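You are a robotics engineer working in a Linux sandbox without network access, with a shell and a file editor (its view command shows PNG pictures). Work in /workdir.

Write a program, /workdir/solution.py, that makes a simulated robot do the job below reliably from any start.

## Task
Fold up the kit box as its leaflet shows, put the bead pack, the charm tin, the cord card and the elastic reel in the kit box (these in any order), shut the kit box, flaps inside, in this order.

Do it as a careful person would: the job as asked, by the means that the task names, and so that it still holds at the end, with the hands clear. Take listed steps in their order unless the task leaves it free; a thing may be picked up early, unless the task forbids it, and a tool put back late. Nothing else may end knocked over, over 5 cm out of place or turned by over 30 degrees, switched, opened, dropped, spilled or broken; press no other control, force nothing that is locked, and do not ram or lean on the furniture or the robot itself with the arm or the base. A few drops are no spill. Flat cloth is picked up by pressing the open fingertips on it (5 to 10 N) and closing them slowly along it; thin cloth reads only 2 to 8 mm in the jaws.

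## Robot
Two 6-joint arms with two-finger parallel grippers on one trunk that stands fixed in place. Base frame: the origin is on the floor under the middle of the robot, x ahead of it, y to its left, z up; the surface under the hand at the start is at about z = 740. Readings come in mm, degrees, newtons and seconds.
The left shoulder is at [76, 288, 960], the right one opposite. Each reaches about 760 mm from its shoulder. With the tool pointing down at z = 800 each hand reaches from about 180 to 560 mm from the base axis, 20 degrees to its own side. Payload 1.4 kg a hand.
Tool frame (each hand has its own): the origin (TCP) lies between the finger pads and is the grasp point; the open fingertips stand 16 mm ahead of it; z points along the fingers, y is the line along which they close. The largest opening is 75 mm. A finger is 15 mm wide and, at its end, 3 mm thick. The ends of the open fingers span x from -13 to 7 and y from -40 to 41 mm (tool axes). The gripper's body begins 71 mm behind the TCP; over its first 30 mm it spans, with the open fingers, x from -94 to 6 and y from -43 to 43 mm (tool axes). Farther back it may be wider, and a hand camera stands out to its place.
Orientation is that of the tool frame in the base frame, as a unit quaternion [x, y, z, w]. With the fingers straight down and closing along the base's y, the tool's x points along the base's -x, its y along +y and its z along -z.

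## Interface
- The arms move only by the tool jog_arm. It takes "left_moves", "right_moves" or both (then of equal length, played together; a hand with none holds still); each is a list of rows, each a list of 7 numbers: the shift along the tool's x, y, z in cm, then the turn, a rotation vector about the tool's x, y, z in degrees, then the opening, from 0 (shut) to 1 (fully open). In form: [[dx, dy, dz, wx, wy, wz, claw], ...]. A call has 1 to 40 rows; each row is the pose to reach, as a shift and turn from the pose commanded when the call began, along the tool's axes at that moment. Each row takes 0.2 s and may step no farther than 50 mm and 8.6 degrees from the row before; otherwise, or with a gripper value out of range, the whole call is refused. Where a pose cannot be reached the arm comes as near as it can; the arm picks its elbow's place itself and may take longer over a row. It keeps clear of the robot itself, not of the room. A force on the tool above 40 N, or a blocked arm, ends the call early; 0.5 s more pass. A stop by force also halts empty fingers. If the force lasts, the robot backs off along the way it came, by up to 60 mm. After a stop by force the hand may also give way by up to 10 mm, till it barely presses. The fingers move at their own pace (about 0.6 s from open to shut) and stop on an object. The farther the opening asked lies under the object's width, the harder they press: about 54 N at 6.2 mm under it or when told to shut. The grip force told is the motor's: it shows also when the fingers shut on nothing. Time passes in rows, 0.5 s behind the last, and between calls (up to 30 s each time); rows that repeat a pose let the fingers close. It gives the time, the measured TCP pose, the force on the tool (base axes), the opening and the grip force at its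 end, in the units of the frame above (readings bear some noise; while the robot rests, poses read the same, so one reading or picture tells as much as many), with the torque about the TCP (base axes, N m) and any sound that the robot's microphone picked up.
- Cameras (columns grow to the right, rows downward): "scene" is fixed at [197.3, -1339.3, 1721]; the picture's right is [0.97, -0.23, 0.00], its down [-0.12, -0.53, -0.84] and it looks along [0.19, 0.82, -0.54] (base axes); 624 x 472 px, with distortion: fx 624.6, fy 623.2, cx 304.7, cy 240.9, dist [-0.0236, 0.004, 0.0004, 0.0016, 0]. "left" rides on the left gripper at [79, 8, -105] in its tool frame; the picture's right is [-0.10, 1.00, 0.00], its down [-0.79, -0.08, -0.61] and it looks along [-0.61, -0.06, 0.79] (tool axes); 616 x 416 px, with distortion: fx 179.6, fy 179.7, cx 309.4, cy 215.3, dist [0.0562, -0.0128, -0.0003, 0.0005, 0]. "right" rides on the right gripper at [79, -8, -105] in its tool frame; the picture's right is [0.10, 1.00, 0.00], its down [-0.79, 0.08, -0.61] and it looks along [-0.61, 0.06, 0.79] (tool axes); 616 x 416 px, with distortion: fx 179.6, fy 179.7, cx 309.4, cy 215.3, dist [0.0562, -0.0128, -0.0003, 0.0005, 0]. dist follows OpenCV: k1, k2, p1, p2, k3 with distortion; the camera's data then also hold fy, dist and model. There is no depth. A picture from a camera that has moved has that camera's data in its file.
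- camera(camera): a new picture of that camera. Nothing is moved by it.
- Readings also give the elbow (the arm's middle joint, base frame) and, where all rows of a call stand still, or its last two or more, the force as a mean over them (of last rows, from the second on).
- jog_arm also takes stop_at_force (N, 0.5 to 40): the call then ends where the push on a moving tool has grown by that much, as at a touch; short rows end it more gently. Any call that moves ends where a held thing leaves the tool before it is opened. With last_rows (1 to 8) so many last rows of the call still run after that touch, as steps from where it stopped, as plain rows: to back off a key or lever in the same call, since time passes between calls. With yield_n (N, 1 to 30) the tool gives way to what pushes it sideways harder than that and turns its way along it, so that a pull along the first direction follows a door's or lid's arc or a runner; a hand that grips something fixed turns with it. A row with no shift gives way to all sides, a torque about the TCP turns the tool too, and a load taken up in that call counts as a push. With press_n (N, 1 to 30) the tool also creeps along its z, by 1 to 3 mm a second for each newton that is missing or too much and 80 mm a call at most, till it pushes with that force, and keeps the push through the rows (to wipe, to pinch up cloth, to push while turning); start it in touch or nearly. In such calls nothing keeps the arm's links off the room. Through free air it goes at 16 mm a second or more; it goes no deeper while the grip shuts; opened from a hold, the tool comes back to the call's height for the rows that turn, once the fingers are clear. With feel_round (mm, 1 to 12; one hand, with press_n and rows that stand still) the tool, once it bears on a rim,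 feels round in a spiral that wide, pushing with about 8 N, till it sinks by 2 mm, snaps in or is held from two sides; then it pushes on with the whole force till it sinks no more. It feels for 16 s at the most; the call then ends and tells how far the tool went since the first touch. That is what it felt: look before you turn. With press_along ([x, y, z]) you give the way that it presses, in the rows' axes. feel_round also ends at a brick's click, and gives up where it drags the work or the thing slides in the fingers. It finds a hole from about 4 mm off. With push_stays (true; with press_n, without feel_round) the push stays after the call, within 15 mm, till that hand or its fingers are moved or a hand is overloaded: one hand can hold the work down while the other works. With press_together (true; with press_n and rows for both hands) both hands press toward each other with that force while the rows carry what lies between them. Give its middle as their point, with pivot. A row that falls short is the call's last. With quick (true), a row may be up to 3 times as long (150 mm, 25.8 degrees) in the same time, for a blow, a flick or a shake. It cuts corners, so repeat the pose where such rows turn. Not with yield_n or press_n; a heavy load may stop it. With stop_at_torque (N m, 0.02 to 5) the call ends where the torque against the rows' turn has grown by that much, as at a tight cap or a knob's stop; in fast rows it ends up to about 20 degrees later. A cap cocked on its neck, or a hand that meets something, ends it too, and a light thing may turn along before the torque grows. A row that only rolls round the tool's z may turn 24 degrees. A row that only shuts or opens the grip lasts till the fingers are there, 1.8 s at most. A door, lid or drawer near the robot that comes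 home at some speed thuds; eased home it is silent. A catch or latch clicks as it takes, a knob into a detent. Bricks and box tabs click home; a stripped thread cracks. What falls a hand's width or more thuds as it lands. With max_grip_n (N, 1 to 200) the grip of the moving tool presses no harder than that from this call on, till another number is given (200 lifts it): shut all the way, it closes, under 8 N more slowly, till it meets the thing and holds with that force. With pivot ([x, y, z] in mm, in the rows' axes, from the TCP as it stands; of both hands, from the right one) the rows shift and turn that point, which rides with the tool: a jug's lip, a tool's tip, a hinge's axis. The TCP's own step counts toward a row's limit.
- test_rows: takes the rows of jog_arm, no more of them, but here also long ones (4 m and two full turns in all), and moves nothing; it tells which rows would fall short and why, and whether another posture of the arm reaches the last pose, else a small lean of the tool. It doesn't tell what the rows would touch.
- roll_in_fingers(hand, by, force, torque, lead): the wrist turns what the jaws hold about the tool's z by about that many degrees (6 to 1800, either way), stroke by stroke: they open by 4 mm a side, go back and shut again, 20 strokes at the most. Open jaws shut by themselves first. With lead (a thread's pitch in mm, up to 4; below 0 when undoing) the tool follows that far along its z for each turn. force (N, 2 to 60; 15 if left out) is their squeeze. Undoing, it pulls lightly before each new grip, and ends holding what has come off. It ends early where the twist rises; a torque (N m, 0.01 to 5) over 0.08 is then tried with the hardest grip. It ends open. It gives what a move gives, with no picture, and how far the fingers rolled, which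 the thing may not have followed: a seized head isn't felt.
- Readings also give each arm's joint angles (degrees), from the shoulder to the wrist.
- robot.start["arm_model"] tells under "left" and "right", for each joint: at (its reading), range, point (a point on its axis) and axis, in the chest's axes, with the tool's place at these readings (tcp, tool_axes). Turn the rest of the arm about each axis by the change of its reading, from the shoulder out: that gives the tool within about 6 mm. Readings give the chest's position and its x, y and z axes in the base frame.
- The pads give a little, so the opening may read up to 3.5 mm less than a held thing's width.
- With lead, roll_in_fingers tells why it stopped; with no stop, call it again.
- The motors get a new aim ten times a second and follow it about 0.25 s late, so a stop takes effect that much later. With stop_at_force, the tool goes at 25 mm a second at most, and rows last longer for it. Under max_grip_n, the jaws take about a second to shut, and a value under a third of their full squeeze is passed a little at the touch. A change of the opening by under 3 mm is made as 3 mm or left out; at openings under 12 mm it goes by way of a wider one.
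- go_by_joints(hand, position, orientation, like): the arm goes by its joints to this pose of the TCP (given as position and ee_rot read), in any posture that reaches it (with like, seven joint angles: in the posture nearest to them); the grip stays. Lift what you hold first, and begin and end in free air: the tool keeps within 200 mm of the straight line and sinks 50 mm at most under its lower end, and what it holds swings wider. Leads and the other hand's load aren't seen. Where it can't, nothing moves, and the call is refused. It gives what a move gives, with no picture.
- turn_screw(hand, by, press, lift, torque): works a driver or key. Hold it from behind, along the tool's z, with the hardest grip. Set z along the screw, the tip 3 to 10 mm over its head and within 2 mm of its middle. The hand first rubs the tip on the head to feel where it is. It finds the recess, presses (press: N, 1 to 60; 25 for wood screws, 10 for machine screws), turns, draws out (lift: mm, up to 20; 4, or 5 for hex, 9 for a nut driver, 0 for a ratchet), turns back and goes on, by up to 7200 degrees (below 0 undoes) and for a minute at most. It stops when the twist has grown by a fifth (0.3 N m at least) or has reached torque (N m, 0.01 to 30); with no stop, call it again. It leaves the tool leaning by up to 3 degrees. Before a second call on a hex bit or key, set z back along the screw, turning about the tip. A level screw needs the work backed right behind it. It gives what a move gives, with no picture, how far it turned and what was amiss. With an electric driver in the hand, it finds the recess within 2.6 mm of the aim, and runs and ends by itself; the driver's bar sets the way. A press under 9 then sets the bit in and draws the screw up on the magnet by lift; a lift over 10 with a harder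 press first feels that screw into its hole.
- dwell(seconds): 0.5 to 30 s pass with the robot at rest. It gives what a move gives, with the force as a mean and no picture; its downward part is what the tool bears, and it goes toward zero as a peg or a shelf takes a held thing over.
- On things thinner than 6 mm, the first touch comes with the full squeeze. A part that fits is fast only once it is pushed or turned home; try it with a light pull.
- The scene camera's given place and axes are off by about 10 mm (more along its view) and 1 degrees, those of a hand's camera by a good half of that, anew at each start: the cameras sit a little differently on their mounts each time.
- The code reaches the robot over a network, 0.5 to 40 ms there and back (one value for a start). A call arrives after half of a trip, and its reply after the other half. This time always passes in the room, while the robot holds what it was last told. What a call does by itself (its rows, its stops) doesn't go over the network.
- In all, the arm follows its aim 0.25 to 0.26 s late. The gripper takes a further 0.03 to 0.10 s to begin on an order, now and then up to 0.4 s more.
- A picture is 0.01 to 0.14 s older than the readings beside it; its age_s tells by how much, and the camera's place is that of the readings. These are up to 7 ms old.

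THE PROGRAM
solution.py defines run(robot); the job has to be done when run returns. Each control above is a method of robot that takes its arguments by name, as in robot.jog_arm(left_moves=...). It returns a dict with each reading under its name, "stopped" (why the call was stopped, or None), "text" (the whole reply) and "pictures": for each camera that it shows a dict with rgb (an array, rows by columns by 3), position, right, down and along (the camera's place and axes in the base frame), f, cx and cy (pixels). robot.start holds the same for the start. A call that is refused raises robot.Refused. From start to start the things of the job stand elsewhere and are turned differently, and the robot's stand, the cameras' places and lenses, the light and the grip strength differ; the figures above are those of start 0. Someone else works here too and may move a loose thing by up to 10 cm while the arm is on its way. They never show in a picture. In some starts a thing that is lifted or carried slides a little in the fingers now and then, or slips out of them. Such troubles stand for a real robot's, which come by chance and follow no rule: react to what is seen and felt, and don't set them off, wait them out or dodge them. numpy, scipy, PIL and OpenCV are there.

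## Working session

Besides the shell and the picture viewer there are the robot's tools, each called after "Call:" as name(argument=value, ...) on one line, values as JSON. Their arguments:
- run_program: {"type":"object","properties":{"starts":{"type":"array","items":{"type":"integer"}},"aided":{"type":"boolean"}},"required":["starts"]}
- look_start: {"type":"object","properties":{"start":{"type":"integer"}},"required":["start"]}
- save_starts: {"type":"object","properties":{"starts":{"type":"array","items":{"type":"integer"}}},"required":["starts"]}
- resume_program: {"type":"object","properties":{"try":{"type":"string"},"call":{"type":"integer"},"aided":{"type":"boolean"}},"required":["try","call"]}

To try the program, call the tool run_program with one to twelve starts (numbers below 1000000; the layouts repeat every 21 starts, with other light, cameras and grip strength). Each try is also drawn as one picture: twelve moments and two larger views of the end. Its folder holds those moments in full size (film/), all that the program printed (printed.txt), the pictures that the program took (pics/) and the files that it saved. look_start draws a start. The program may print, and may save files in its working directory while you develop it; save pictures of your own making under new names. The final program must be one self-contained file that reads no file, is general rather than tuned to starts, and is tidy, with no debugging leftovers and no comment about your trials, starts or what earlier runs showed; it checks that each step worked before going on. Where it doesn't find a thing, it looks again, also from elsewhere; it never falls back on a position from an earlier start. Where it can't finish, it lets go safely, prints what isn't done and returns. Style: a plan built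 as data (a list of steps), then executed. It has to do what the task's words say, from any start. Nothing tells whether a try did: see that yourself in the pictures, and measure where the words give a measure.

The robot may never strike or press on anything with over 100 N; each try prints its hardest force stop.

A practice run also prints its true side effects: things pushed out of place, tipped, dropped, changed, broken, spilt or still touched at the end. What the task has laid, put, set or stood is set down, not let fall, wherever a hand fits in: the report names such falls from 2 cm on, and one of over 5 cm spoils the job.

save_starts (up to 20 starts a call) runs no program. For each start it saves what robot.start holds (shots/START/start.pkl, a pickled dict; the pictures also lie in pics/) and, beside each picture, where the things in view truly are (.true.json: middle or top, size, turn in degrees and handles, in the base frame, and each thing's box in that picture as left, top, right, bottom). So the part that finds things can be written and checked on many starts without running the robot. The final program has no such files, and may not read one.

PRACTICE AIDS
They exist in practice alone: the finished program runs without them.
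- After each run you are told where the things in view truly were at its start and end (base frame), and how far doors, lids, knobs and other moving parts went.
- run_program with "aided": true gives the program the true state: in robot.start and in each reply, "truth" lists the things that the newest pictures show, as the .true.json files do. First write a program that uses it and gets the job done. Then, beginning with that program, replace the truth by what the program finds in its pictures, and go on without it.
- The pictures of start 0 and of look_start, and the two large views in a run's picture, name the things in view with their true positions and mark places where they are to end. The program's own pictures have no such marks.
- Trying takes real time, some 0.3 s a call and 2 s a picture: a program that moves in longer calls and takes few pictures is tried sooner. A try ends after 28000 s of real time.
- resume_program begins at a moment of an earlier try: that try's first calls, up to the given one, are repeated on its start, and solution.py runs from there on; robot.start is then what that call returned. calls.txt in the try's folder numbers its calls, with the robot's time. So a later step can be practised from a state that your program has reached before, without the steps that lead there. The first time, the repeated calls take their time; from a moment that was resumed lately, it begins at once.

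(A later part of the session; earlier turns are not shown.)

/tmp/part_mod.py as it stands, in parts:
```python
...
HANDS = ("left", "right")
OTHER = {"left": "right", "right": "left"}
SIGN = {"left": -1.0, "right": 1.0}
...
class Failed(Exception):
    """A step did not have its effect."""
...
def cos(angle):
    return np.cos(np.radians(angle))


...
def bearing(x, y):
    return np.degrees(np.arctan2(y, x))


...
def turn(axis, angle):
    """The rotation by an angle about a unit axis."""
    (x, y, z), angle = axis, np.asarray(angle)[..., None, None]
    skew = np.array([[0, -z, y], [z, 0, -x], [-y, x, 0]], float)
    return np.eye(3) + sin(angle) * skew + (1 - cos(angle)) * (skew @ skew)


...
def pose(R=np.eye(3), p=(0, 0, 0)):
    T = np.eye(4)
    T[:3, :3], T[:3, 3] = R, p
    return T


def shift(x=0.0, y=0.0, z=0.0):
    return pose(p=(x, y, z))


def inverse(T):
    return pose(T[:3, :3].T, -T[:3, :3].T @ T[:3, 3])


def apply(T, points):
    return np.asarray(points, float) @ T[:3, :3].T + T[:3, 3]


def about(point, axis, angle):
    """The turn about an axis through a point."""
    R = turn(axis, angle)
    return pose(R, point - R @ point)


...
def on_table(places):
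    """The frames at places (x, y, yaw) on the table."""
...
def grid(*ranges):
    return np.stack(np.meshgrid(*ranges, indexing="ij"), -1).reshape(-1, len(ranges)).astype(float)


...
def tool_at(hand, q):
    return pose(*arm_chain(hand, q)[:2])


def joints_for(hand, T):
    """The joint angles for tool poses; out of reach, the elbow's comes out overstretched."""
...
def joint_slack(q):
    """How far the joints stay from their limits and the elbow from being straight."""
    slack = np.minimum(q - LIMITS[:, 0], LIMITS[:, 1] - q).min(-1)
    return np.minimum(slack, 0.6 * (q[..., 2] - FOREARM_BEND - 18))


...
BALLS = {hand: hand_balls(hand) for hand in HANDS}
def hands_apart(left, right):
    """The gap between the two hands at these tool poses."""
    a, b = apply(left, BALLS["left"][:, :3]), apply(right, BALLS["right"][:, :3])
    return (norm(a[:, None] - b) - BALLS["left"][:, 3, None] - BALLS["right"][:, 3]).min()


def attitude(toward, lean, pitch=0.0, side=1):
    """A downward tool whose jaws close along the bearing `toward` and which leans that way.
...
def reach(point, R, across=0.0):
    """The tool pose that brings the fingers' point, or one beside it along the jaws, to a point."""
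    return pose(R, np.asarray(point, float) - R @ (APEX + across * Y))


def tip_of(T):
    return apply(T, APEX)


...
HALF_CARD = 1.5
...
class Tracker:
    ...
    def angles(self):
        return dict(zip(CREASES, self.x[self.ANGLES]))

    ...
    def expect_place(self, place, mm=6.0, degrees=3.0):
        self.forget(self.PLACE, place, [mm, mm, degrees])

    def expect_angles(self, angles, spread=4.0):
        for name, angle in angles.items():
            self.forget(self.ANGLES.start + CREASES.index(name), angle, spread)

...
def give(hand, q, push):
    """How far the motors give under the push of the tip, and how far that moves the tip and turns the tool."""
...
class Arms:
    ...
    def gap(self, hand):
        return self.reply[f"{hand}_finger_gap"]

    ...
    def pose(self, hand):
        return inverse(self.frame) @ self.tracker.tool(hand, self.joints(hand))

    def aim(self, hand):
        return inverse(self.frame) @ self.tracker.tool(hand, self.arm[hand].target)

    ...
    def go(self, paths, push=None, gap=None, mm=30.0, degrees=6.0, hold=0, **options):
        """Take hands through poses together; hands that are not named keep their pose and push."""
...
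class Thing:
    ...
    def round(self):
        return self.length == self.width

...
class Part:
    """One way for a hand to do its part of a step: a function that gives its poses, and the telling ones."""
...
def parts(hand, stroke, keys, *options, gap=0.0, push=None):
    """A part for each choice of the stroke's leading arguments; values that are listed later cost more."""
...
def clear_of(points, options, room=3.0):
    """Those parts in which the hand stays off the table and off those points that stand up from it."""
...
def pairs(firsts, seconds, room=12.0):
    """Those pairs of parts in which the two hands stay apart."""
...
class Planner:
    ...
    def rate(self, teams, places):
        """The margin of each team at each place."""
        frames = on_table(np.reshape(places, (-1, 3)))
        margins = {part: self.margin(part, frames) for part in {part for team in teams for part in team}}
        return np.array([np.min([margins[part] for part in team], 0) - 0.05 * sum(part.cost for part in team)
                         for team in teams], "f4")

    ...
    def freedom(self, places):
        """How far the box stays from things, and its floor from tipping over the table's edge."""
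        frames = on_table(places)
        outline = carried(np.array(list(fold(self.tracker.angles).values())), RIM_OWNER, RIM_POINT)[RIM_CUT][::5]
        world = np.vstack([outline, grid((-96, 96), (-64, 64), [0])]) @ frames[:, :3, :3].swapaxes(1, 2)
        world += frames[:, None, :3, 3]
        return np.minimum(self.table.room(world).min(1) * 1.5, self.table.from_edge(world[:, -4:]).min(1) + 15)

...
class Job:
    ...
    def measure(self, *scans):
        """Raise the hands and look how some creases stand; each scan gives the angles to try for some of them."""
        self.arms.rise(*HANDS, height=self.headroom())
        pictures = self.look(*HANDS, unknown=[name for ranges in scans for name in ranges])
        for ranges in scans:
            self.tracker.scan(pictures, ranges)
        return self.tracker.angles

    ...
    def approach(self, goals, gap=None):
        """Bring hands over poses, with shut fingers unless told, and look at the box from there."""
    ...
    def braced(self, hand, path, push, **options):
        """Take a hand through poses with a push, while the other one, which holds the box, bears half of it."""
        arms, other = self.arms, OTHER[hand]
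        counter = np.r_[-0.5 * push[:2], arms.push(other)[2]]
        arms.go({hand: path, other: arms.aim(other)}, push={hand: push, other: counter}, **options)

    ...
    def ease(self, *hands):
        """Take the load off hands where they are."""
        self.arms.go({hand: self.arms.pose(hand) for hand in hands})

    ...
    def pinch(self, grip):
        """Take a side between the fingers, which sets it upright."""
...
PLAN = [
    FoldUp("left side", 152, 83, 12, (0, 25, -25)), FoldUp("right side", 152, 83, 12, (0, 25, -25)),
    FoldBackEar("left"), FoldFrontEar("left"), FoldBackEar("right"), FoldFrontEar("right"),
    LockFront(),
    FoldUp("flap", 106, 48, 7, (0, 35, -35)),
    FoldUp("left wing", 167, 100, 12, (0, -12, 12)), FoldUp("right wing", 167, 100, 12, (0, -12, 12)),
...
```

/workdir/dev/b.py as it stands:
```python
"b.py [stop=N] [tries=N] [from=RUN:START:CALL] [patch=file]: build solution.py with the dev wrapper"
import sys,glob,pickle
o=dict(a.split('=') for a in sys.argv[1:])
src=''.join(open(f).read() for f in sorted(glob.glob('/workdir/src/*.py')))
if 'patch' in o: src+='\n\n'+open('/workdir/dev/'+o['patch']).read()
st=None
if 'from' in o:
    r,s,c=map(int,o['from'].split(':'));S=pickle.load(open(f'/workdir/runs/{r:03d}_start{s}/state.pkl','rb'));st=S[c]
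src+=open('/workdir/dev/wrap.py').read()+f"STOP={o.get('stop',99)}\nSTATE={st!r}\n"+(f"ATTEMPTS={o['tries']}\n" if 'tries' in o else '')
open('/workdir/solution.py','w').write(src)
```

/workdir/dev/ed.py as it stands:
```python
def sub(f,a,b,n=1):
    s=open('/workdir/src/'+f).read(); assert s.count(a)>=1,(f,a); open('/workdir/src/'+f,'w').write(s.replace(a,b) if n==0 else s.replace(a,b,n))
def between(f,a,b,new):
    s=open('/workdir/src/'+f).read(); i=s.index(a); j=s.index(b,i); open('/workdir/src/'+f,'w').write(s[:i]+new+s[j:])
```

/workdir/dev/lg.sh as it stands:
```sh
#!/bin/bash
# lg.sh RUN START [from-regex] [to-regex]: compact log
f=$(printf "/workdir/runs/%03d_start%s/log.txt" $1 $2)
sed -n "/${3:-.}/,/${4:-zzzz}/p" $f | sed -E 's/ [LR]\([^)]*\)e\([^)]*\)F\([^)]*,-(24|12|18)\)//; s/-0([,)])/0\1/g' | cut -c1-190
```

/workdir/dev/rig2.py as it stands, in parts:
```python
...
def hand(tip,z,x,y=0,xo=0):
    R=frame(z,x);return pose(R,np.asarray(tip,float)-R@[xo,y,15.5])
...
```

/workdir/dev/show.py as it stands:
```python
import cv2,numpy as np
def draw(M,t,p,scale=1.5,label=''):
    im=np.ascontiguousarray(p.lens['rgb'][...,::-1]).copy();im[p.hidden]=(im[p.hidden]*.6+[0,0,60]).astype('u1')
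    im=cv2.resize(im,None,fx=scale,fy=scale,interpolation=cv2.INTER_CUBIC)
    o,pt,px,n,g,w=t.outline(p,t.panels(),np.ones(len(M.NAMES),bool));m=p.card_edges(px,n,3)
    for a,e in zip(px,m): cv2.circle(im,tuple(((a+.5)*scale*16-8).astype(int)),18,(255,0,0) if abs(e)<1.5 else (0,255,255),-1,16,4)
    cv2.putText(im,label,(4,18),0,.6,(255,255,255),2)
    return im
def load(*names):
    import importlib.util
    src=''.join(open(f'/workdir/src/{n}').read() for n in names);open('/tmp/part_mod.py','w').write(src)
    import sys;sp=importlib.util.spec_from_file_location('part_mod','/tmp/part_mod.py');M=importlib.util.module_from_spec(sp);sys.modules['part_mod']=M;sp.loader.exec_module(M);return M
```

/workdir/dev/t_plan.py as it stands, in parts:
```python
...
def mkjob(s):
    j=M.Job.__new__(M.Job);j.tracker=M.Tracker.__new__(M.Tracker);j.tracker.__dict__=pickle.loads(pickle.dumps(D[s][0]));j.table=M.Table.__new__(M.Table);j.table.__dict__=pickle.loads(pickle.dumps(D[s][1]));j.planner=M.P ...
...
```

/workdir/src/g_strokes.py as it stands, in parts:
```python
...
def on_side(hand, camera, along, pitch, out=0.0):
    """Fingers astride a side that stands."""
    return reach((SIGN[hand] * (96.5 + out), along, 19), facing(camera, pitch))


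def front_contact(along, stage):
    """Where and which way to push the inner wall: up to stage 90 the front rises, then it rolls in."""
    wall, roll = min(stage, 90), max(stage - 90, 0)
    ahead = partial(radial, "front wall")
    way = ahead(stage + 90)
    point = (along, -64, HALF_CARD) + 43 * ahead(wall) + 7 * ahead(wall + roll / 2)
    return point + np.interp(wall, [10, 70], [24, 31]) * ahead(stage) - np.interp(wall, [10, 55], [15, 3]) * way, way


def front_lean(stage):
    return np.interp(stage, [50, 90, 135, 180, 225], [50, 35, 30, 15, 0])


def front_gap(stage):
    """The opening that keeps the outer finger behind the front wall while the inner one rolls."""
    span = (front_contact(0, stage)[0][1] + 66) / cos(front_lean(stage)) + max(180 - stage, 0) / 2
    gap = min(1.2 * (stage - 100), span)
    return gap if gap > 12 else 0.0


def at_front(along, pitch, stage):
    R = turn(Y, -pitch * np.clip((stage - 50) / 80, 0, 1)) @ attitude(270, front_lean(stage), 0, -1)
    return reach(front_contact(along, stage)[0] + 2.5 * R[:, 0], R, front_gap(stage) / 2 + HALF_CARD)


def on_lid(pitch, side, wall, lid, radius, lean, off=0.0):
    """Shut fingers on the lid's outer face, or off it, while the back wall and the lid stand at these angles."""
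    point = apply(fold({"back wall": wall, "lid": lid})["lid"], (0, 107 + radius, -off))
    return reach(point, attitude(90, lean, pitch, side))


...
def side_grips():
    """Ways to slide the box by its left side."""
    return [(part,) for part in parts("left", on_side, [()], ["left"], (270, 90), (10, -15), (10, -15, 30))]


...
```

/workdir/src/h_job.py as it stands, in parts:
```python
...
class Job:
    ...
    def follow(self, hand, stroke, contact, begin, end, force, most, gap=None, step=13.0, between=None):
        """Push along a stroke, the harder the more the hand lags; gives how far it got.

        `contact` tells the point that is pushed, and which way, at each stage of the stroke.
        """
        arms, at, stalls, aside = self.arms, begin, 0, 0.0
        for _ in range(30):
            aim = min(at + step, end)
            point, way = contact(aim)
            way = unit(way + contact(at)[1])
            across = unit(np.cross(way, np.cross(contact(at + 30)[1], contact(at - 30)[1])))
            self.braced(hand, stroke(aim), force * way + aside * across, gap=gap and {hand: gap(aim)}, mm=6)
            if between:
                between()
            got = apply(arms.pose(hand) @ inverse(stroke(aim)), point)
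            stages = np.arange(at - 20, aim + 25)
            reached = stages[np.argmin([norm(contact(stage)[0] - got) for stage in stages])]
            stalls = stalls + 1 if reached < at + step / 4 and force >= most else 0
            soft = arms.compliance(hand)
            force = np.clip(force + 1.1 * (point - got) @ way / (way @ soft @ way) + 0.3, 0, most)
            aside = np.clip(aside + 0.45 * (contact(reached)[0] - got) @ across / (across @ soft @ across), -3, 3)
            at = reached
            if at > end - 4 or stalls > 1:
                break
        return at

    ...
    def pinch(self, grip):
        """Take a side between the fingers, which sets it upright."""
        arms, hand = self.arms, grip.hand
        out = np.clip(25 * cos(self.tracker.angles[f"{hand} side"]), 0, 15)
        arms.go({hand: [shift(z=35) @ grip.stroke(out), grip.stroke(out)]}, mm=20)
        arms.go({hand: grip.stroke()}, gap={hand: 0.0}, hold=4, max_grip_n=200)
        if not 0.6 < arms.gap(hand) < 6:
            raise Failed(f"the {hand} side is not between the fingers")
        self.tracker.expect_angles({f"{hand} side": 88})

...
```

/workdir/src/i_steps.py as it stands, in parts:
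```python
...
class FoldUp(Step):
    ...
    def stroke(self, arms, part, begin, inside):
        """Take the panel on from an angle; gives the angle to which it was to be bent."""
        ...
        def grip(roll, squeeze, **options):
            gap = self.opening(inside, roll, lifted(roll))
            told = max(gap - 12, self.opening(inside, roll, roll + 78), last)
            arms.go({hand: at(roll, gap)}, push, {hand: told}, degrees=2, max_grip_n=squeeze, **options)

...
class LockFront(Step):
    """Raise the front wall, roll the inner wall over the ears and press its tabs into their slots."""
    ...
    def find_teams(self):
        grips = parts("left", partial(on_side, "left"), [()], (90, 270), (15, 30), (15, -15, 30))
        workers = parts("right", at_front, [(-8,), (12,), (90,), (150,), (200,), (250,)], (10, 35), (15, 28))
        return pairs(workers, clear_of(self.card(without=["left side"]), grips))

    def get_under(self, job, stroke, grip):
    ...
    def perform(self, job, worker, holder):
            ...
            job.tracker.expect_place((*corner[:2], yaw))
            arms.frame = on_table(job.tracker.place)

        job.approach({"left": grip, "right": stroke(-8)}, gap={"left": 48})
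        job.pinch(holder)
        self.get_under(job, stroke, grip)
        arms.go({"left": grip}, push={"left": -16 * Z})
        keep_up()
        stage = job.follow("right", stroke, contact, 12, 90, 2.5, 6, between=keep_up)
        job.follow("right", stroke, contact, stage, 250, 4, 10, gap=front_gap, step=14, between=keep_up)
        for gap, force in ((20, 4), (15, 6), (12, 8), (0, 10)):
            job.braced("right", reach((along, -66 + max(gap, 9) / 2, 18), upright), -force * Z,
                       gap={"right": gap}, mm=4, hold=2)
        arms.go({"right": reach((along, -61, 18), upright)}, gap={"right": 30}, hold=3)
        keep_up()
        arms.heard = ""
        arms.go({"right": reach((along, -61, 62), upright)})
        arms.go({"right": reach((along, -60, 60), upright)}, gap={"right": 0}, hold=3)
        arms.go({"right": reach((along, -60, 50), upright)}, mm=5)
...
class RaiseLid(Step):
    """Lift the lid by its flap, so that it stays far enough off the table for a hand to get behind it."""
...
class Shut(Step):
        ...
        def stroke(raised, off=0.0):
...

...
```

```bash
cd /workdir && python3 - <<'E'
import sys; sys.path.insert(0,'dev')
from ed import *
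between('g_strokes.py','def front_gap(stage):','def at_front(','''def front_gap(stage):
    """The opening that keeps the outer finger behind the front wall while the inner one rolls."""
    return np.interp(stage, [40, 85, 150, 180, 210, 250], [0, 44, 49, 39, 37, 22]) * (stage > 52)


''')
E
cat > dev/t_lf.py <<'E'
import sys,os,itertools;sys.path.insert(0,'dev')
from show import *
M=load(*sorted(os.listdir('src')));np.set_printoptions(precision=0,suppress=True,linewidth=200)
def cmd(h,T,F,push):
    q=M.joints_for(h,F@T);lead=M.give(h,q,F[:3,:3]@np.array(push,float))[0]
    return M.tool_at(h,q+(1+M.FLEX)*lead)
P=M.grid(np.arange(340,561,20),np.arange(-20,321,20),np.arange(-70,61,10));F=M.on_table(P)
def slack(h,poses): 
    T=F[:,None]@np.array(poses);c=M.BALLS[h][:,:3]@T[:,:,:3,:3].swapaxes(-1,-2)+T[:,:,None,:3,3]
    return np.minimum(M.joint_slack(M.joints_for(h,T)).min(1),(c[...,0]-185-M.BALLS[h][:,3]).min((1,2)))
keys=[(-8,(0,0,0)),(12,(0,2,2)),(90,(0,7,0)),(150,(0,4,-7)),(200,(0,-3,-7)),(235,(0,1,-1)),(250,(0,0,-12))]
W={(a,p):[M.at_front(a,p,s) for s,_ in keys] for a in (-35,-10,10,35,55) for p in (0,12,25)}
H={}
for s,c,a,p,l in itertools.product(('left','right'),(90,270),(15,40),(-15,0,15,30,42),(0,12)):
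    H[s,c,a,p,l]=M.about(np.array([M.SIGN[s]*96.5,0,1.5]),M.Y,M.SIGN[s]*l)@M.on_side(s,c,a,p)
sw={k:slack('right',v) for k,v in W.items()};sh={k:slack('left',[v]) for k,v in H.items()}
card=M.PLAN[6].card(without=['left side','right side'])
out=[]
for kw,w in W.items():
  for kh,h in H.items():
    d=min(M.hands_apart(h,T) for T in w)
    if d<22: continue
    if not M.clear_of(card,[M.Part('left',None,np.array([h]))]): continue
    ok=np.minimum(sw[kw],sh[kh])>7
    if ok.sum()<20: continue
    c=P[ok].mean(0);f=M.on_table(c)
    dc=min(M.hands_apart(cmd('left',h,f,(0,-p[1]/2,-16)),cmd('right',T,f,p)) for T,(_,p) in zip(w,keys))
    out.append((ok.sum(),kw,kh,round(d),round(dc),P[ok].min(0),P[ok].max(0)))
for o in sorted(out,key=lambda o:-o[0]):
    if o[4]>22: print(*o)
E
python3 dev/t_lf.py | head -50
```

```text
404 (10, 25) ('left', 90, 40, 30, 0) 32 44 [340. -20. -40.] [560. 200.  20.]
384 (10, 25) ('left', 90, 15, 42, 0) 33 49 [340. -20. -40.] [560. 200.  20.]
368 (-35, 25) ('left', 90, 40, 30, 12) 23 50 [380. -20. -40.] [560. 220.  20.]
364 (35, 25) ('left', 90, 40, 30, 0) 42 40 [340. -20. -40.] [560. 200.  20.]
353 (-35, 25) ('left', 90, 15, 42, 12) 26 54 [380. -20. -30.] [560. 220.  20.]
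347 (-10, 25) ('left', 90, 40, 30, 12) 40 45 [360. -20. -40.] [560. 200.  20.]
342 (35, 25) ('left', 90, 15, 42, 0) 39 45 [340. -20. -40.] [560. 200.  20.]
330 (-10, 25) ('left', 90, 15, 42, 12) 40 50 [360. -20. -30.] [560. 200.  20.]
321 (55, 25) ('left', 90, 40, 30, 0) 42 42 [340. -20. -40.] [540. 180.  20.]
320 (-10, 12) ('left', 90, 40, 30, 0) 32 49 [340. -20. -40.] [540. 180.  20.]
313 (10, 25) ('left', 90, 40, 30, 12) 43 46 [360. -20. -40.] [560. 200.  20.]
307 (-10, 12) ('left', 90, 15, 42, 0) 34 55 [340. -20. -40.] [540. 180.  20.]
298 (10, 12) ('left', 90, 40, 30, 0) 37 46 [340. -20. -40.] [540. 180.  20.]
296 (55, 25) ('left', 90, 15, 42, 0) 43 47 [340. -20. -40.] [540. 180.  20.]
295 (10, 25) ('left', 90, 15, 42, 12) 39 50 [360. -20. -40.] [560. 180.  20.]
291 (35, 25) ('left', 90, 15, 30, 12) 23 34 [360. -20. -40.] [560. 180.  10.]
290 (-10, 25) ('right', 90, 15, 42, 0) 27 43 [340. -20. -20.] [480. 220.  30.]
285 (-35, 12) ('left', 90, 40, 30, 12) 35 53 [380. -20. -40.] [560. 180.  20.]
283 (-10, 25) ('right', 90, 40, 30, 0) 26 38 [340. -20. -30.] [480. 220.  30.]
283 (10, 12) ('left', 90, 15, 42, 0) 40 53 [340. -20. -40.] [540. 180.  20.]
275 (-35, 12) ('left', 90, 15, 42, 12) 38 59 [380. -20. -30.] [560. 180.  20.]
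274 (35, 25) ('left', 90, 40, 30, 12) 44 53 [360. -20. -40.] [560. 180.  10.]
263 (-35, 25) ('right', 90, 15, 42, 0) 47 55 [340. -20. -20.] [500. 240.  30.]
262 (35, 12) ('left', 90, 40, 30, 0) 35 48 [340. -20. -40.] [520. 160.  20.]
261 (55, 25) ('left', 270, 15, 0, 12) 26 49 [360. -20. -70.] [540. 180. -10.]
260 (55, 25) ('left', 90, 15, 30, 12) 29 46 [360. -20. -40.] [540. 180.  10.]
256 (35, 25) ('left', 90, 15, 42, 12) 44 56 [360. -20. -40.] [560. 180.  10.]
255 (-35, 12) ('right', 90, 15, 42, 0) 26 40 [340. -20. -20.] [500. 200.  30.]
252 (-10, 12) ('left', 90, 40, 30, 12) 36 54 [360. -20. -40.] [540. 180.  20.]
251 (-35, 25) ('right', 90, 40, 30, 0) 46 51 [340. -20. -20.] [500. 240.  30.]
245 (-35, 12) ('right', 90, 40, 30, 0) 25 34 [340. -20. -20.] [480. 200.  30.]
245 (35, 12) ('left', 90, 15, 42, 0) 37 54 [340. -20. -40.] [520. 160.  20.]
244 (-35, 0) ('left', 90, 40, 30, 0) 30 55 [340. -20. -40.] [540. 160.  30.]
243 (-35, 25) ('right', 90, 15, 30, 0) 36 40 [340. -20. -20.] [480. 240.  30.]
243 (55, 25) ('left', 90, 40, 30, 12) 49 62 [360. -20. -40.] [540. 180.  10.]
241 (-10, 12) ('left', 90, 15, 42, 12) 38 60 [360. -20. -30.] [540. 180.  20.]
234 (-35, 0) ('left', 90, 15, 42, 0) 32 62 [340. -20. -40.] [520. 160.  30.]
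231 (55, 12) ('left', 90, 40, 30, 0) 38 53 [340. -20. -40.] [520. 160.  20.]
224 (55, 25) ('left', 90, 15, 42, 12) 52 65 [360. -20. -40.] [540. 180.  10.]
222 (10, 12) ('left', 90, 40, 30, 12) 36 59 [360. -20. -40.] [540. 160.  20.]
221 (-35, 25) ('right', 90, 40, 15, 0) 35 40 [340. -20. -20.] [480. 240.  30.]
216 (-10, 25) ('right', 90, 15, 42, 12) 53 59 [340. -20. -10.] [460. 220.  30.]
212 (55, 12) ('left', 90, 15, 42, 0) 41 60 [340. -20. -40.] [500. 160.  20.]
212 (55, 12) ('left', 270, 15, 0, 12) 41 68 [360. -20. -70.] [540. 160. -10.]
211 (10, 12) ('left', 90, 15, 42, 12) 38 64 [360. -20. -40.] [540. 160.  20.]
206 (-35, 25) ('right', 90, 15, 15, 0) 33 33 [340. -20. -20.] [460. 240.  30.]
206 (-10, 0) ('left', 90, 40, 30, 0) 35 55 [340. -20. -40.] [520. 140.  20.]
206 (10, 25) ('right', 90, 15, 42, 12) 36 48 [340. -20. -10.] [460. 220.  30.]
198 (55, 12) ('left', 90, 40, 15, 12) 26 60 [360. -20. -50.] [520. 160.  10.]
198 (55, 12) ('left', 270, 40, 15, 12) 36 73 [380. -20. -70.] [540. 160. -20.]
```

```bash
cd /workdir && python3 - <<'E'
import sys; sys.path.insert(0,'dev')
from ed import *
sub('i_steps.py','''        grips = parts("left", partial(on_side, "left"), [()], (90, 270), (15, 30), (15, -15, 30))
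        workers = parts("right", at_front, [(-8,), (12,), (90,), (150,), (200,), (250,)], (10, 35), (15, 28))
        return pairs(workers, clear_of(self.card(without=["left side"]), grips))
''','''        grips = parts("left", on_side, [()], HANDS, (90,), (15, 28), (42, 31, 18))
        workers = parts("right", at_front, [(-8,), (12,), (90,), (150,), (200,), (250,)], (10, -15, 35, -35), (25, 12, 0))
        return pairs(workers, grips, 25)
''')
sub('h_job.py','''        arms, hand = self.arms, grip.hand
        out = np.clip(25 * cos(self.tracker.angles[f"{hand} side"]), 0, 15)
''','''        arms, hand, side = self.arms, grip.hand, f"{grip.stroke.args[0]} side"
        out = np.clip(25 * cos(self.tracker.angles[side]), 0, 15)
''')
sub('h_job.py','''f"the {hand} side is not between the fingers")
        self.tracker.expect_angles({f"{hand} side": 88})''','''f"the {side} is not between the fingers")
        self.tracker.expect_angles({side: 88})''')
sub('i_steps.py','''        stage = job.follow("right", stroke, contact, 12, 90, 2.5, 6, between=keep_up)
        job.follow("right", stroke, contact, stage, 250, 4, 10, gap=front_gap, step=14, between=keep_up)
''','''        job.follow("right", stroke, contact, 12, 250, 2.5, 10, gap=front_gap, between=keep_up)
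''')
sub('h_job.py','gap=gap and {hand: gap(aim)}, mm=6)','gap=gap and {hand: gap(aim)}, mm=6,\n                        gradually=True)')
sub('g_strokes.py','np.interp(wall, [10, 70], [24, 31]) * ahead(stage)','np.interp(stage, [10, 70, 130, 180], [24, 27, 27, 30]) * ahead(stage)')
E
cat src/e_scene.py | sed -n 1,75p; python3 dev/t_plan.py 5 7 16 14; python3 - <<'E'
import pickle,numpy as np
D=pickle.load(open('/workdir/dev/tabs.pkl','rb'))
for s in sorted(D): print(s,{k[:4]:np.round(v[:2]).astype(int).tolist() for k,v in D[s][1]['goods'].items()},np.round(D[s][1]['low']),np.round(D[s][1]['high']))
E
```

```text
# ---------------------------------------------------------------- the table and the goods

LEAFLET_HEIGHT = 320.0


@dataclass
class Thing:
    """A flat block, or a disc if it is as long as it is wide."""
    length: float
    width: float
    height: float
    coloured: float         # the length of the part that has its colour
    colour: object = None   # tells its pixels by their tint
    slot: tuple = None      # its place in the box

    @property
    def round(self):
        return self.length == self.width

    def distance(self, points, place, length):
        """How far points lie outside its outline."""
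        local = (points[..., :2] - place[:2]) @ turn(Z, place[2])[:2, :2]
        if self.round:
            return norm(local) - self.width / 2
        beyond = abs(local) - (length / 2, self.width / 2)
        return norm(np.maximum(beyond, 0)) + np.minimum(beyond.max(-1), 0)

    def match(self, votes, points, yaws):
        """The place at which its outline best parts high votes within from low ones without, and how well."""
        cell = points[1, 0, 0] - points[0, 0, 0]
        count = int((np.hypot(self.length, self.width) / 2 + 10) / cell)
        across, scores = cell * np.arange(-count, count + 1), []
        for yaw in yaws:
            beyond = self.distance(grid(across, across), (0, 0, yaw), self.coloured).reshape(len(across), -1)
            inside = np.clip(0.5 - beyond / cell, 0, 1)
            around = (1 - inside) * (beyond < 9)
            stencil = (inside / inside.sum() - around / around.sum()) / 2
            scores.append(cv2.filter2D(votes, -1, stencil, borderType=cv2.BORDER_CONSTANT))
        score = np.max(scores)
        k, i, j = np.median(np.argwhere(np.array(scores) >= score - 0.004), 0).round().astype(int)
        return np.array([*points[i, j, :2], yaws[k]]), score


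BOARD = Thing(290, 100, 6, 290)
GOODS = {
    "bead pack": Thing(58, 30, 17, 56, lambda r, b: (r > 0.08) & (b > 0.03) & (abs(b - r + 0.01) < 0.1), (-42, 26)),
    "cord card": Thing(62, 32, 17, 46, lambda r, b: (r > 0.3) & (b < -0.08) & (r + b > 0.12), (42, 26)),
    "charm tin": Thing(43, 43, 17, 43, lambda r, b: (abs(r + 0.045) < 0.08) & (abs(b - 0.05) < 0.1), (-42, -20)),
    "elastic reel": Thing(46, 46, 16, 46, lambda r, b: (b > 0.28) & (b > r + 0.1), (42, -20)),
}


def patch(low, high, cell, height=0.0):
    """A grid of points at a height over the table."""
    xs, ys = (np.arange(a, b, cell) for a, b in zip(low, high))
    return grid(xs, ys, [TABLE + height]).reshape(len(xs), len(ys), 3)


def from_above(tracker, pictures, masks, points, heights=(0.0,)):
    """Votes from -1 to 1 on whether masks show over points at all these heights; 0 where nothing is seen."""
    total, count = 0.0, 1e-9
    for picture, mask in zip(pictures, masks):
        camera, layer = tracker.camera(picture), np.where(tracker.own_gripper(picture), np.nan, 2.0 * mask - 1)
        values = np.min([picture.sample(layer, picture.project(camera, points + z * Z), np.nan, 1) for z in heights], 0)
        weights = np.isfinite(values) * (200 / norm(points - camera[:3, 3])) ** 3
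        total, count = total + weights * np.nan_to_num(values), count + weights
    return total / count * (count > 0.02)


def find_good(tracker, pictures, good, low, high, foot):
    """The place (x, y, yaw) of a good that stands at a height within a rectangle, or None."""
    masks = [opened(good.colour(p.red, p.blue) & ~tracker.own_gripper(p), 3) for p in pictures]
    masks, yaws = [~opened(~mask, 15) for mask in masks], np.arange(0, 180, 15.0)
    for cell in (2.0, 1.0):
        points = patch(low, high, cell, foot)
5 ls11 >410,263,-98 rs11 lbe11 >410,203,-68 lfe10 >380,173,-83 rbe10 rfe11 >365,218,-8 lfw5 f9 lw9 >560,98,58 rw9 l9 bp11 cc10 ct10 er10 >485,128,28 shut11 16s
7 ls11 >467,231,-95 rs10 lbe10 >452,201,-65 lfe10 >452,171,-103 rbe10 rfe10 >467,216,1 **lfw-20** f10 >587,156,69 lw10 rw10 >467,171,16 l10 bp10 cc10 ct10 er11 shut11 14s
16 >390,229,-103 ls10 rs10 lbe11 >405,169,-73 lfe10 >360,199,-88 rbe10 rfe10 >356,240,16 >356,255,24 **lfw4** >506,225,76 f11 lw10 rw10 >476,135,31 l10 bp11 cc11 ct11 er11 shut10 21s
14 >416,74,57 ls10 rs10 >416,89,-17 lbe10 lfe10 >371,-15,72 **rbe-22** >416,44,-9 **rfe-18** >431,104,-2 lfw11 f11 lw11 >461,29,57 rw11 >476,-15,27 l11 **bp-2** cc11 ct11 er10 shut11 15s
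-7 {'bead': [607, -111], 'cord': [482, -36], 'char': [547, -74], 'elas': [418, 3]} [ 364. -184.] [848. 628.]
-3 {'bead': [480, -217], 'cord': [375, -117], 'char': [430, -169], 'elas': [320, -67]} [ 260. -268.] [748. 544.]
-1 {'bead': [332, -140], 'cord': [448, -228], 'char': [387, -183], 'elas': [507, -273]} [ 208. -336.] [688. 480.]
0 {'bead': [611, -196], 'cord': [466, -196], 'char': [541, -196], 'elas': [391, -196]} [ 260. -344.] [740. 476.]
1 {'bead': [331, -140], 'cord': [445, -230], 'char': [385, -184], 'elas': [503, -277]} [ 208. -332.] [688. 480.]
2 {'bead': [246, -150], 'cord': [390, -130], 'char': [316, -141], 'elas': [465, -120]} [ 204. -344.] [696. 484.]
3 {'bead': [475, -226], 'cord': [369, -127], 'char': [425, -178], 'elas': [314, -77]} [ 252. -276.] [736. 528.]
4 {'bead': [384, -145], 'cord': [528, -159], 'char': [454, -152], 'elas': [603, -166]} [ 264. -304.] [748. 520.]
5 {'bead': [333, -171], 'cord': [439, -74], 'char': [384, -123], 'elas': [496, -23]} [ 260. -244.] [744. 576.]
6 {'bead': [453, -33], 'cord': [577, -108], 'char': [513, -69], 'elas': [640, -148]} [ 276. -232.] [756. 580.]
7 {'bead': [610, -111], 'cord': [486, -35], 'char': [550, -74], 'elas': [422, 4]} [ 368. -180.] [840. 628.]
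8 {'bead': [459, -125], 'cord': [602, -150], 'char': [528, -136], 'elas': [676, -162]} [ 260. -328.] [744. 484.]
9 {'bead': [473, -235], 'cord': [617, -254], 'char': [542, -244], 'elas': [691, -264]} [ 312. -384.] [796. 432.]
10 {'bead': [392, -202], 'cord': [537, -191], 'char': [462, -197], 'elas': [612, -185]} [ 320. -384.] [796. 428.]
11 {'bead': [396, -152], 'cord': [534, -111], 'char': [462, -132], 'elas': [606, -88]} [ 260. -232.] [748. 576.]
12 {'bead': [365, -73], 'cord': [469, -175], 'char': [415, -122], 'elas': [522, -227]} [ 320. -288.] [792. 524.]
13 {'bead': [338, -300], 'cord': [472, -245], 'char': [404, -274], 'elas': [542, -216]} [ 260. -384.] [716. 424.]
14 {'bead': [601, -212], 'cord': [456, -219], 'char': [531, -216], 'elas': [381, -223]} [ 300. -396.] [656. 420.]
15 {'bead': [630, -194], 'cord': [486, -208], 'char': [560, -200], 'elas': [411, -214]} [ 264. -340.] [744. 476.]
16 {'bead': [519, -16], 'cord': [385, -71], 'char': [454, -42], 'elas': [315, -100]} [ 248. -188.] [720. 632.]
17 {'bead': [592, -133], 'cord': [450, -105], 'char': [523, -119], 'elas': [377, -89]} [ 256. -252.] [752. 576.]
18 {'bead': [565, -264], 'cord': [429, -216], 'char': [499, -241], 'elas': [358, -191]} [ 252. -396.] [716. 424.]
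19 {'bead': [321, -191], 'cord': [464, -171], 'char': [390, -182], 'elas': [538, -161]} [ 256. -344.] [724. 468.]
```

```bash
cd /workdir && python3 - <<'E'
import sys; sys.path.insert(0,'dev')
from ed import *
between('g_strokes.py','def at_front(','def on_lid(','''def at_front(side, along, pitch, stage):
    R = turn(Y, side * pitch * np.clip((stage - 50) / 80, 0, 1)) @ attitude(270, front_lean(stage), 0, side)
    return reach(front_contact(along, stage)[0] + 2.5 * R[:, 0], R, -side * (front_gap(stage) / 2 + HALF_CARD))


''')
E
cat > dev/t_lf2.py <<'E'
import sys;sys.path.insert(0,'dev')
from t_plan import *
keys=[(-8,), (12,), (90,), (150,), (200,), (250,)]
T=[]
for h in M.HANDS:
    grips=M.parts(M.OTHER[h],M.on_side,[()],M.HANDS,(90,270),(15,28),(42,31,18,0,-15))
    W=M.parts(h,M.at_front,keys,(-1,1),(10,-15,35,-35),(25,12,0,38))
    for p in grips+W: p.cost=0
    T+=M.pairs(W,grips,25)
print(len(T))
for s in map(int,sys.argv[1:]):
    j=mkjob(s)
    for st in M.PLAN[:6]: j.tracker.expect_angles(st.result)
    P=M.grid(np.arange(330,640,15),np.arange(60,400,15),np.arange(-200,80,10));P=P[j.planner.freedom(P)>8]
    R=j.planner.rate(T,P);best=R.max(1)
    print('start',s,len(P))
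    for i in np.argsort(-best-1e-3*(R>3).sum(1))[:9]: print('  ',round(best[i],1),(R[i]>3).sum(),P[R[i].argmax()],[(p.hand[0],p.stroke.args) for p in T[i]])
E
python3 dev/t_lf2.py 7 16 5
```

```text
478
start 7 3746
   11.0 8 [ 525.  135. -110.] [('l', (-1, -35, 25)), ('r', ('right', 270, 15, 42))]
   11.0 8 [540. 165. -90.] [('l', (-1, -35, 38)), ('r', ('right', 270, 15, 42))]
   11.0 7 [ 525.  135. -110.] [('l', (-1, -35, 25)), ('r', ('right', 270, 28, 42))]
   11.0 7 [ 525.  135. -110.] [('l', (-1, -15, 38)), ('r', ('right', 270, 28, 42))]
   9.5 3 [ 525.  135. -110.] [('l', (-1, -15, 38)), ('r', ('right', 270, 15, 31))]
   9.5 3 [ 525.  135. -110.] [('l', (-1, -35, 25)), ('r', ('right', 270, 15, 31))]
   8.0 7 [ 525.  135. -110.] [('l', (-1, -35, 38)), ('r', ('right', 270, 28, 42))]
   8.0 3 [ 525.  135. -110.] [('l', (-1, -35, 38)), ('r', ('right', 270, 15, 31))]
   7.7 1 [540. 165. -90.] [('r', (1, 35, 38)), ('l', ('left', 270, 28, 42))]
start 16 3634
   11.0 53 [ 345.  270. -180.] [('l', (1, -15, 25)), ('r', ('right', 90, 28, 42))]
   11.0 53 [ 345.  270. -180.] [('l', (1, -15, 12)), ('r', ('right', 90, 28, 42))]
   11.0 53 [ 345.  270. -180.] [('l', (1, -15, 0)), ('r', ('right', 90, 28, 42))]
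   11.0 52 [ 345.  270. -180.] [('l', (1, -35, 38)), ('r', ('right', 90, 28, 42))]
   11.0 52 [ 345.  270. -180.] [('l', (1, -35, 0)), ('r', ('right', 90, 28, 42))]
   11.0 52 [ 345.  270. -180.] [('l', (1, -35, 25)), ('r', ('right', 90, 28, 42))]
   11.0 52 [ 345.  270. -180.] [('l', (1, -35, 12)), ('r', ('right', 90, 28, 42))]
   11.0 48 [ 345.  270. -180.] [('l', (1, 10, 12)), ('r', ('right', 90, 28, 42))]
   11.0 48 [ 345.  270. -180.] [('l', (1, 10, 0)), ('r', ('right', 90, 28, 42))]
start 5 4132
   11.0 45 [ 345.  240. -180.] [('l', (1, 10, 0)), ('r', ('right', 90, 28, 42))]
   11.0 45 [ 345.  240. -180.] [('l', (1, 10, 12)), ('r', ('right', 90, 28, 42))]
   11.0 43 [ 345.  240. -180.] [('l', (1, -15, 12)), ('r', ('right', 90, 28, 42))]
   11.0 43 [ 345.  240. -180.] [('l', (1, -15, 25)), ('r', ('right', 90, 28, 42))]
   11.0 43 [ 345.  240. -180.] [('l', (1, -15, 0)), ('r', ('right', 90, 28, 42))]
   11.0 41 [ 345.  240. -180.] [('l', (1, -15, 12)), ('r', ('right', 90, 15, 42))]
   11.0 41 [ 345.  240. -180.] [('l', (1, 10, 12)), ('r', ('right', 90, 15, 42))]
   11.0 41 [ 345.  240. -180.] [('l', (1, 10, 0)), ('r', ('right', 90, 15, 42))]
   11.0 41 [ 345.  240. -180.] [('l', (1, -15, 25)), ('r', ('right', 90, 15, 42))]
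```

```bash
cd /workdir && python3 - <<'E'
import sys; sys.path.insert(0,'dev')
from ed import *
between('i_steps.py','class LockFront(Step):','class RaiseLid(Step):','''class LockFront(Step):
    """Raise the front wall, roll the inner wall over the ears and press its tabs into their slots."""
    title, result = "raise and lock the front wall", {"front wall": 90, "wall top": 81, "inner wall": 98}
    TILT = about(np.array([0.0, 260.0, 0.0]), X, -5.5)

    def find_teams(self):
        keys, teams = [(-8,), (12,), (90,), (150,), (200,), (250,)], []
        for hand, s in SIGN.items():
            workers = parts(hand, at_front, keys, (-s, s), s * np.array([10, -15, 35, -35]), (25, 12, 38))
            grips = parts(OTHER[hand], on_side, [()], (OTHER[hand], hand), (90, 270), (15, 28), (42, 30))
            teams += pairs(workers, grips, 25)
        return teams

    def get_under(self, arms, worker, holder):
        """Tip the front off the table and slide the other hand's fingers under it."""
        wedge, grip = worker.stroke(12), holder.stroke()
        wedge = shift(z=8 - tip_of(wedge)[2]) @ wedge
        arms.go({holder.hand: self.TILT @ grip, worker.hand: shift(y=-32, z=40) @ wedge})
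        arms.go({worker.hand: shift(y=-28) @ wedge})
        arms.go({worker.hand: wedge}, mm=8)
        arms.go({holder.hand: grip, worker.hand: wedge}, {holder.hand: (0, -2, -2), worker.hand: (0, 2, 2)}, mm=5, hold=2)

    def press_home(self, job, worker):
        """Squeeze the two walls together, then press on their top till the tabs click."""
        arms, hand, (side, along, pitch) = job.arms, worker.hand, worker.stroke.args

        def at(y, z):
            return reach((along, y, z), turn(Y, side * pitch) @ attitude(270, 0, 0, side))

        arms.heard = ""
        for gap, force in ((20, 4), (15, 6), (12, 8), (0, 10)):
            job.braced(hand, at(-66 + max(gap, 9) / 2, 18), -force * Z, gap={hand: gap}, mm=4, hold=2)
        arms.go({hand: at(-61, 18)}, gap={hand: 30}, hold=3)
        arms.go({hand: at(-61, 62)})
        arms.go({hand: at(-60, 60)}, gap={hand: 0}, hold=3)
        arms.go({hand: at(-60, 50)}, mm=5)
        for force in (2, 6, 12, 18):
            arms.go({hand: at(-60, 46)}, {hand: -force * Z}, hold=2)
            if "click" in arms.heard:
                return True
        return False

    def perform(self, job, worker, holder):
        arms, stroke, grip = job.arms, worker.stroke, holder.stroke()

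        def keep_up():
            """The box goes with the hand that pinches it."""
            held = arms.frame @ arms.pose(holder.hand) @ inverse(grip)
            yaw = bearing(*held[:2, 0])
            corner = apply(held, tip_of(grip)) - turn(Z, yaw) @ tip_of(grip)
            job.tracker.expect_place((*corner[:2], yaw))
            arms.frame = on_table(job.tracker.place)

        job.approach({holder.hand: grip, worker.hand: stroke(-8)}, gap={holder.hand: 48})
        job.pinch(holder)
        self.get_under(arms, worker, holder)
        arms.go({holder.hand: grip}, push={holder.hand: -16 * Z})
        keep_up()
        contact = partial(front_contact, stroke.args[1])
        job.follow(worker.hand, stroke, contact, 12, 250, 2.5, 10, gap=front_gap, between=keep_up)
        clicked = self.press_home(job, worker)
        job.ease(*HANDS)
        arms.go({holder.hand: arms.aim(holder.hand)}, gap={holder.hand: 24}, hold=2)
        job.tracker.expect_angles({**self.result, **{f"{h} {n}": 90 for h in HANDS for n in ("side", "front ear")}})
        if not clicked:
            raise Failed("the tabs did not click")
        job.measure()


''')
E
python3 dev/t_plan.py 7 16 5; python3 dev/b.py tries=1 stop=7 from=58:0:183
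```

```text
7 ls11 >467,231,-95 rs10 lbe10 >452,201,-65 lfe10 >452,171,-103 rbe10 rfe10 >527,156,-110 lfw10 >527,156,9 f11 >587,156,69 lw10 rw10 >467,171,16 l10 bp10 cc10 ct10 er11 shut11 17s
16 >390,229,-103 ls10 rs10 lbe11 >405,169,-73 lfe10 >360,199,-88 rbe10 rfe10 >375,274,16 lfw9 f10 >510,229,76 lw10 rw10 >450,184,16 l10 bp11 cc11 ct11 er11 shut11 19s
5 ls11 >410,263,-98 rs11 lbe11 >410,203,-68 lfe10 >380,173,-83 rbe10 rfe11 >365,128,-23 lfw9 f9 lw10 >560,98,58 rw9 l9 bp11 cc10 ct10 er10 >485,128,28 shut11 19s
```

Call:
resume_program(try="058_start0", call=183, aided=true)

```text
start 0: the program ran to its end; ended at 320 s after 47 calls; force stops 0; side effects: none; picture: runs/059_start0/film.png
truly, at the start (base frame, mm): kit box middle [427.0, 132.0, 741.0], turned -103.0 degrees; bead pack middle [616.0, -187.0, 754.0], turned 91.0 degrees; kit box inside top [428.0, 132.0, 743.0], turned -103.0 degrees; charm tin middle [546.0, -188.0, 754.0], turned 91.0 degrees; cord card middle [471.0, -190.0, 754.0], turned 91.0 degrees; elastic reel middle [396.0, -191.0, 754.0], turned 91.0 degrees; kit box right front ear middle [315.0, 37.0, 741.0], turned to -0.0 degrees (shut 90.0, open 0.0); kit box front wall middle [343.0, 151.0, 741.0], turned to -0.0 degrees (shut 90.0, open 0.0); kit box wall top middle [319.0, 157.0, 741.0], turned to -0.0 degrees (shut 90.0, open 0.0); kit box inner wall middle [295.0, 162.0, 741.0], turned to 0.0 degrees (shut 90.0, open 0.0); kit box right side middle [401.0, 17.0, 741.0], turned to 0.0 degrees (shut 90.0, open 0.0); kit box right back ear middle [484.0, -1.0, 741.0], turned to 0.0 degrees (shut 90.0, open 0.0); kit box back wall middle [510.0, 114.0, 741.0], turned to -0.0 degrees (shut 90.0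, open 0.0); kit box left front ear middle [367.0, 267.0, 741.0], turned to -0.0 degrees (shut 90.0, open 0.0); kit box left side middle [453.0, 248.0, 741.0], turned to 0.0 degrees (shut 90.0, open 0.0); kit box left back ear middle [536.0, 229.0, 741.0], turned to 0.0 degrees (shut 90.0, open 0.0)
truly, at the end (base frame, mm): kit box middle [383.0, 142.0, 742.0], turned -6.0 degrees; bead pack middle [616.0, -187.0, 754.0], turned 91.0 degrees; kit box inside top [383.0, 144.0, 743.0], turned -6.0 degrees; charm tin middle [546.0, -188.0, 754.0], turned 91.0 degrees; cord card middle [471.0, -190.0, 754.0], turned 91.0 degrees; elastic reel middle [396.0, -191.0, 754.0], turned 91.0 degrees; kit box inner wall middle [372.0, 34.0, 785.0], turned to 1.4 degrees (shut 90.0, open 0.0); kit box left side middle [284.0, 152.0, 763.0], turned to 82.3 degrees (shut 90.0, open 0.0); kit box wall top middle [372.0, 38.0, 761.0], turned to 57.6 degrees (shut 90.0, open 0.0); kit box left back ear middle [315.0, 214.0, 766.0], turned to 80.5 degrees (shut 90.0, open 0.0); kit box front wall middle [375.0, 58.0, 750.0], turned to 22.2 degrees (shut 90.0, open 0.0); kit box left front ear middle [304.0, 87.0, 766.0], turned to 85.1 degrees (shut 90.0, open 0.0); kit box right front ear middle [451.0, 72.0, 768.0], turned to 86.4 degrees (shut 90.0, open 0.0); kit box back wall middle [392.0, 227.0, 742.0], turned to -0.0 degrees (shut 90.0, open 0.0); kit box right side middle [484.0, 132.0, 763.0], turned to 77.2 degrees (shut 90.0, open 0.0); kit box left lid wing middle [293.0, 321.0, 742.0], turned to 0.3 degrees (shut 90.0, open 0.0)
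truly, parts that move: kit box right front ear turns from 90 (shut) to 0 (open) degrees: -0 at the start, -0 to 166.6 on the way, 86.4 at the end; kit box front wall turns from 90 (shut) to 0 (open) degrees: -0 at the start, -0 to 91.7 on the way, 22.2 at the end; kit box wall top turns from 90 (shut) to 0 (open) degrees: -0 at the start, -0 to 108 on the way, 57.6 at the end; kit box inner wall turns from 90 (shut) to 0 (open) degrees: 0 at the start, 0 to 11.7 on the way, 1.4 at the end; kit box right side turns from 90 (shut) to 0 (open) degrees: 0 at the start, 0 to 131.3 on the way, 77.2 at the end; kit box right back ear turns from 90 (shut) to 0 (open) degrees: 0 at the start, 0 to 170.7 on the way, 89.9 at the end; kit box back wall turns from 90 (shut) to 0 (open) degrees: -0 at the start, -0.2 to 0.9 on the way, -0 at the end; kit box left front ear turns from 90 (shut) to 0 (open) degrees: -0 at the start, -10.7 to 165.2 on the way, 85.1 at the end
raise and lock the front wall: the tabs did not click
Giving up: the tabs did not click. Not done: raise and lock the front wall; fold up the flap; fold up the left
```

```bash
cd /workdir && dev/lg.sh 59 0 'team@' 'FAILED' | sed -E 's/ L\([^)]*\)e\([^)]*\)F\(-?[0-9],[-0-9]*,-16\)g2G5[0-9]//; s/^([0-9]+) p[0-9]+\//\1 /' | cut -c1-150
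```

```text
   team@183 [('r', [-1, 10, 25]), ('l', ['left', 90, 15, 42])] margin 11
184 approach/travel L(-98,15,107)e(-2,0,0)g48 R(9,-139,104)e(1,-3,-2)
   look@186 ok n2 fit77,132 place(389,131,-6) off(-2,-1,0;0.6)
187 pinch L(-100,15,16)e(-1,0,-3)g48
188 pinch L(-95,14,17)e(2,-1,-2)g2G53 LS=89
189 get_under L(-96,18,43)e(0,0,0)g2G54 R(6,-173,46)e(-2,0,-2) LS=86 box(-2,0,21;-1;t6)
190 get_under R(8,-169,8)e(0,0,0) box(-1,0,21;-1;t6)
191 get_under R(8,-142,7)e(1,-1,-1) box(-1,0,21;-1;t6)
192 get_under L(-100,14,18)e(-4,-1,-1)F(0,-2,-2)g2G54 R(5,-136,12)e(-2,5,4)F(0,2,2) fw=11 wt=6 iw=5 LS=91 box(-4,0,4;0;t2)
193 p1689 R(5,-135,12)e(-3,5,4)F(0,2,2) box(-5,1,1;0;t1)
194 follow R(9,-138,24)e(2,-1,2)F(0,1,2) fw=15 wt=8 iw=7
195 follow R(10,-128,42)e(2,0,0)F(0,2,2) fw=29 lfe=85
196 follow R(8,-115,60)e(1,0,2)F(0,2,2) fw=42 lfe=88 box(0,1,2;0;t2)
197 follow R(10,-106,64)e(1,3,4)F(0,3,1)g25 fw=60
198 follow R(13,-93,64)e(3,2,1)F(0,3,-1)g41 fw=76
199 follow R(13,-83,67)e(3,1,2)F(0,3,-1)g45 fw=86
200 follow R(13,-79,62)e(1,-2,-2)F(0,2,-2)g45 rfe=91 fw=90 wt=6 iw=5 lfe=90
201 follow R(12,-79,58)e(0,-7,-5)F(0,2,-3)g45
202 follow R(13,-79,57)e(0,-8,-5)F(0,4,-3)g48 wt=10 iw=7 lfe=92
203 follow R(12,-78,57)e(-1,-7,-5)F(0,6,-4)g48 rfe=93 lfe=102
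204 follow R(12,-74,56)e(-1,-5,-5)F(0,8,-5)g47 rfe=95 wt=15 iw=11 lfe=114
205 follow R(12,-67,53)e(-1,-2,-7)F(0,7,-7)g48 rfe=100 wt=33
206 follow R(12,-62,48)e(0,-3,-7)F(0,5,-7)g48 rfe=109 wt=54 RS=76
207 follow R(11,-59,48)e(0,-8,-1)F(0,2,-6)g41 rfe=114 wt=67 RS=82
208 follow R(10,-57,46)e(0,-8,1)F(0,1,-7)g37 rfe=116 wt=78 RS=87 lfe=112
209 follow R(10,-57,45)e(0,-9,4)F(0,1,-8)g37 wt=84 RS=90
210 follow R(11,-57,45)e(2,-8,7)F(0,0,-9)g37 wt=86
211 follow R(10,-57,46)e(1,-8,8)F(0,0,-10)g37
212 follow R(10,-57,46)e(1,-8,8)F(0,1,-10)g37
213 follow R(10,-56,46)e(1,-7,7)F(0,1,-10)g37
214 press_hom R(10,-51,47)e(0,5,29)F(0,0,-4)g23G13 wt=88 lfe=97
215 press_hom R(12,-53,49)e(2,6,31)F(0,0,-6)g16G7 rfe=114 iw=7
216 press_hom R(13,-54,50)e(3,6,32)F(0,0,-8)g13G8 wt=90 lfe=99
217 press_hom R(14,-55,52)e(4,6,34)F(0,0,-10) rfe=109 wt=87 iw=0 RS=88 lfe=97
218 press_hom R(14,-61,49)e(4,0,31)g30 rfe=105 iw=4 lfe=100
219 press_hom R(12,-69,59)e(2,-8,-3)g30 rfe=90 fw=83 wt=62 RS=81 lfe=89
220 press_hom R(11,-68,58)e(1,-8,-2) rfe=86 fw=69 wt=60 iw=2 RS=77
221 press_hom R(13,-66,57)e(3,-6,7) fw=73 wt=62
222 press_hom R(12,-69,50)e(2,-9,4)F(0,0,-2) fw=77
223 press_hom R(11,-76,48)e(1,-16,2)F(0,0,-6) fw=66 wt=72
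224 press_hom fw=7 wt=102 iw=7 lfe=85
225 press_hom fw=-0 wt=108
226 ease L(-96,15,16)e(1,0,0)g2G54 R(10,-115,9)e(0,-8,-2) fw=18 wt=95 iw=5
227 p1695 L(-95,15,17)e(2,0,1)g24 fw=20 wt=93 LS=82
   FAILED the tabs did not click
```

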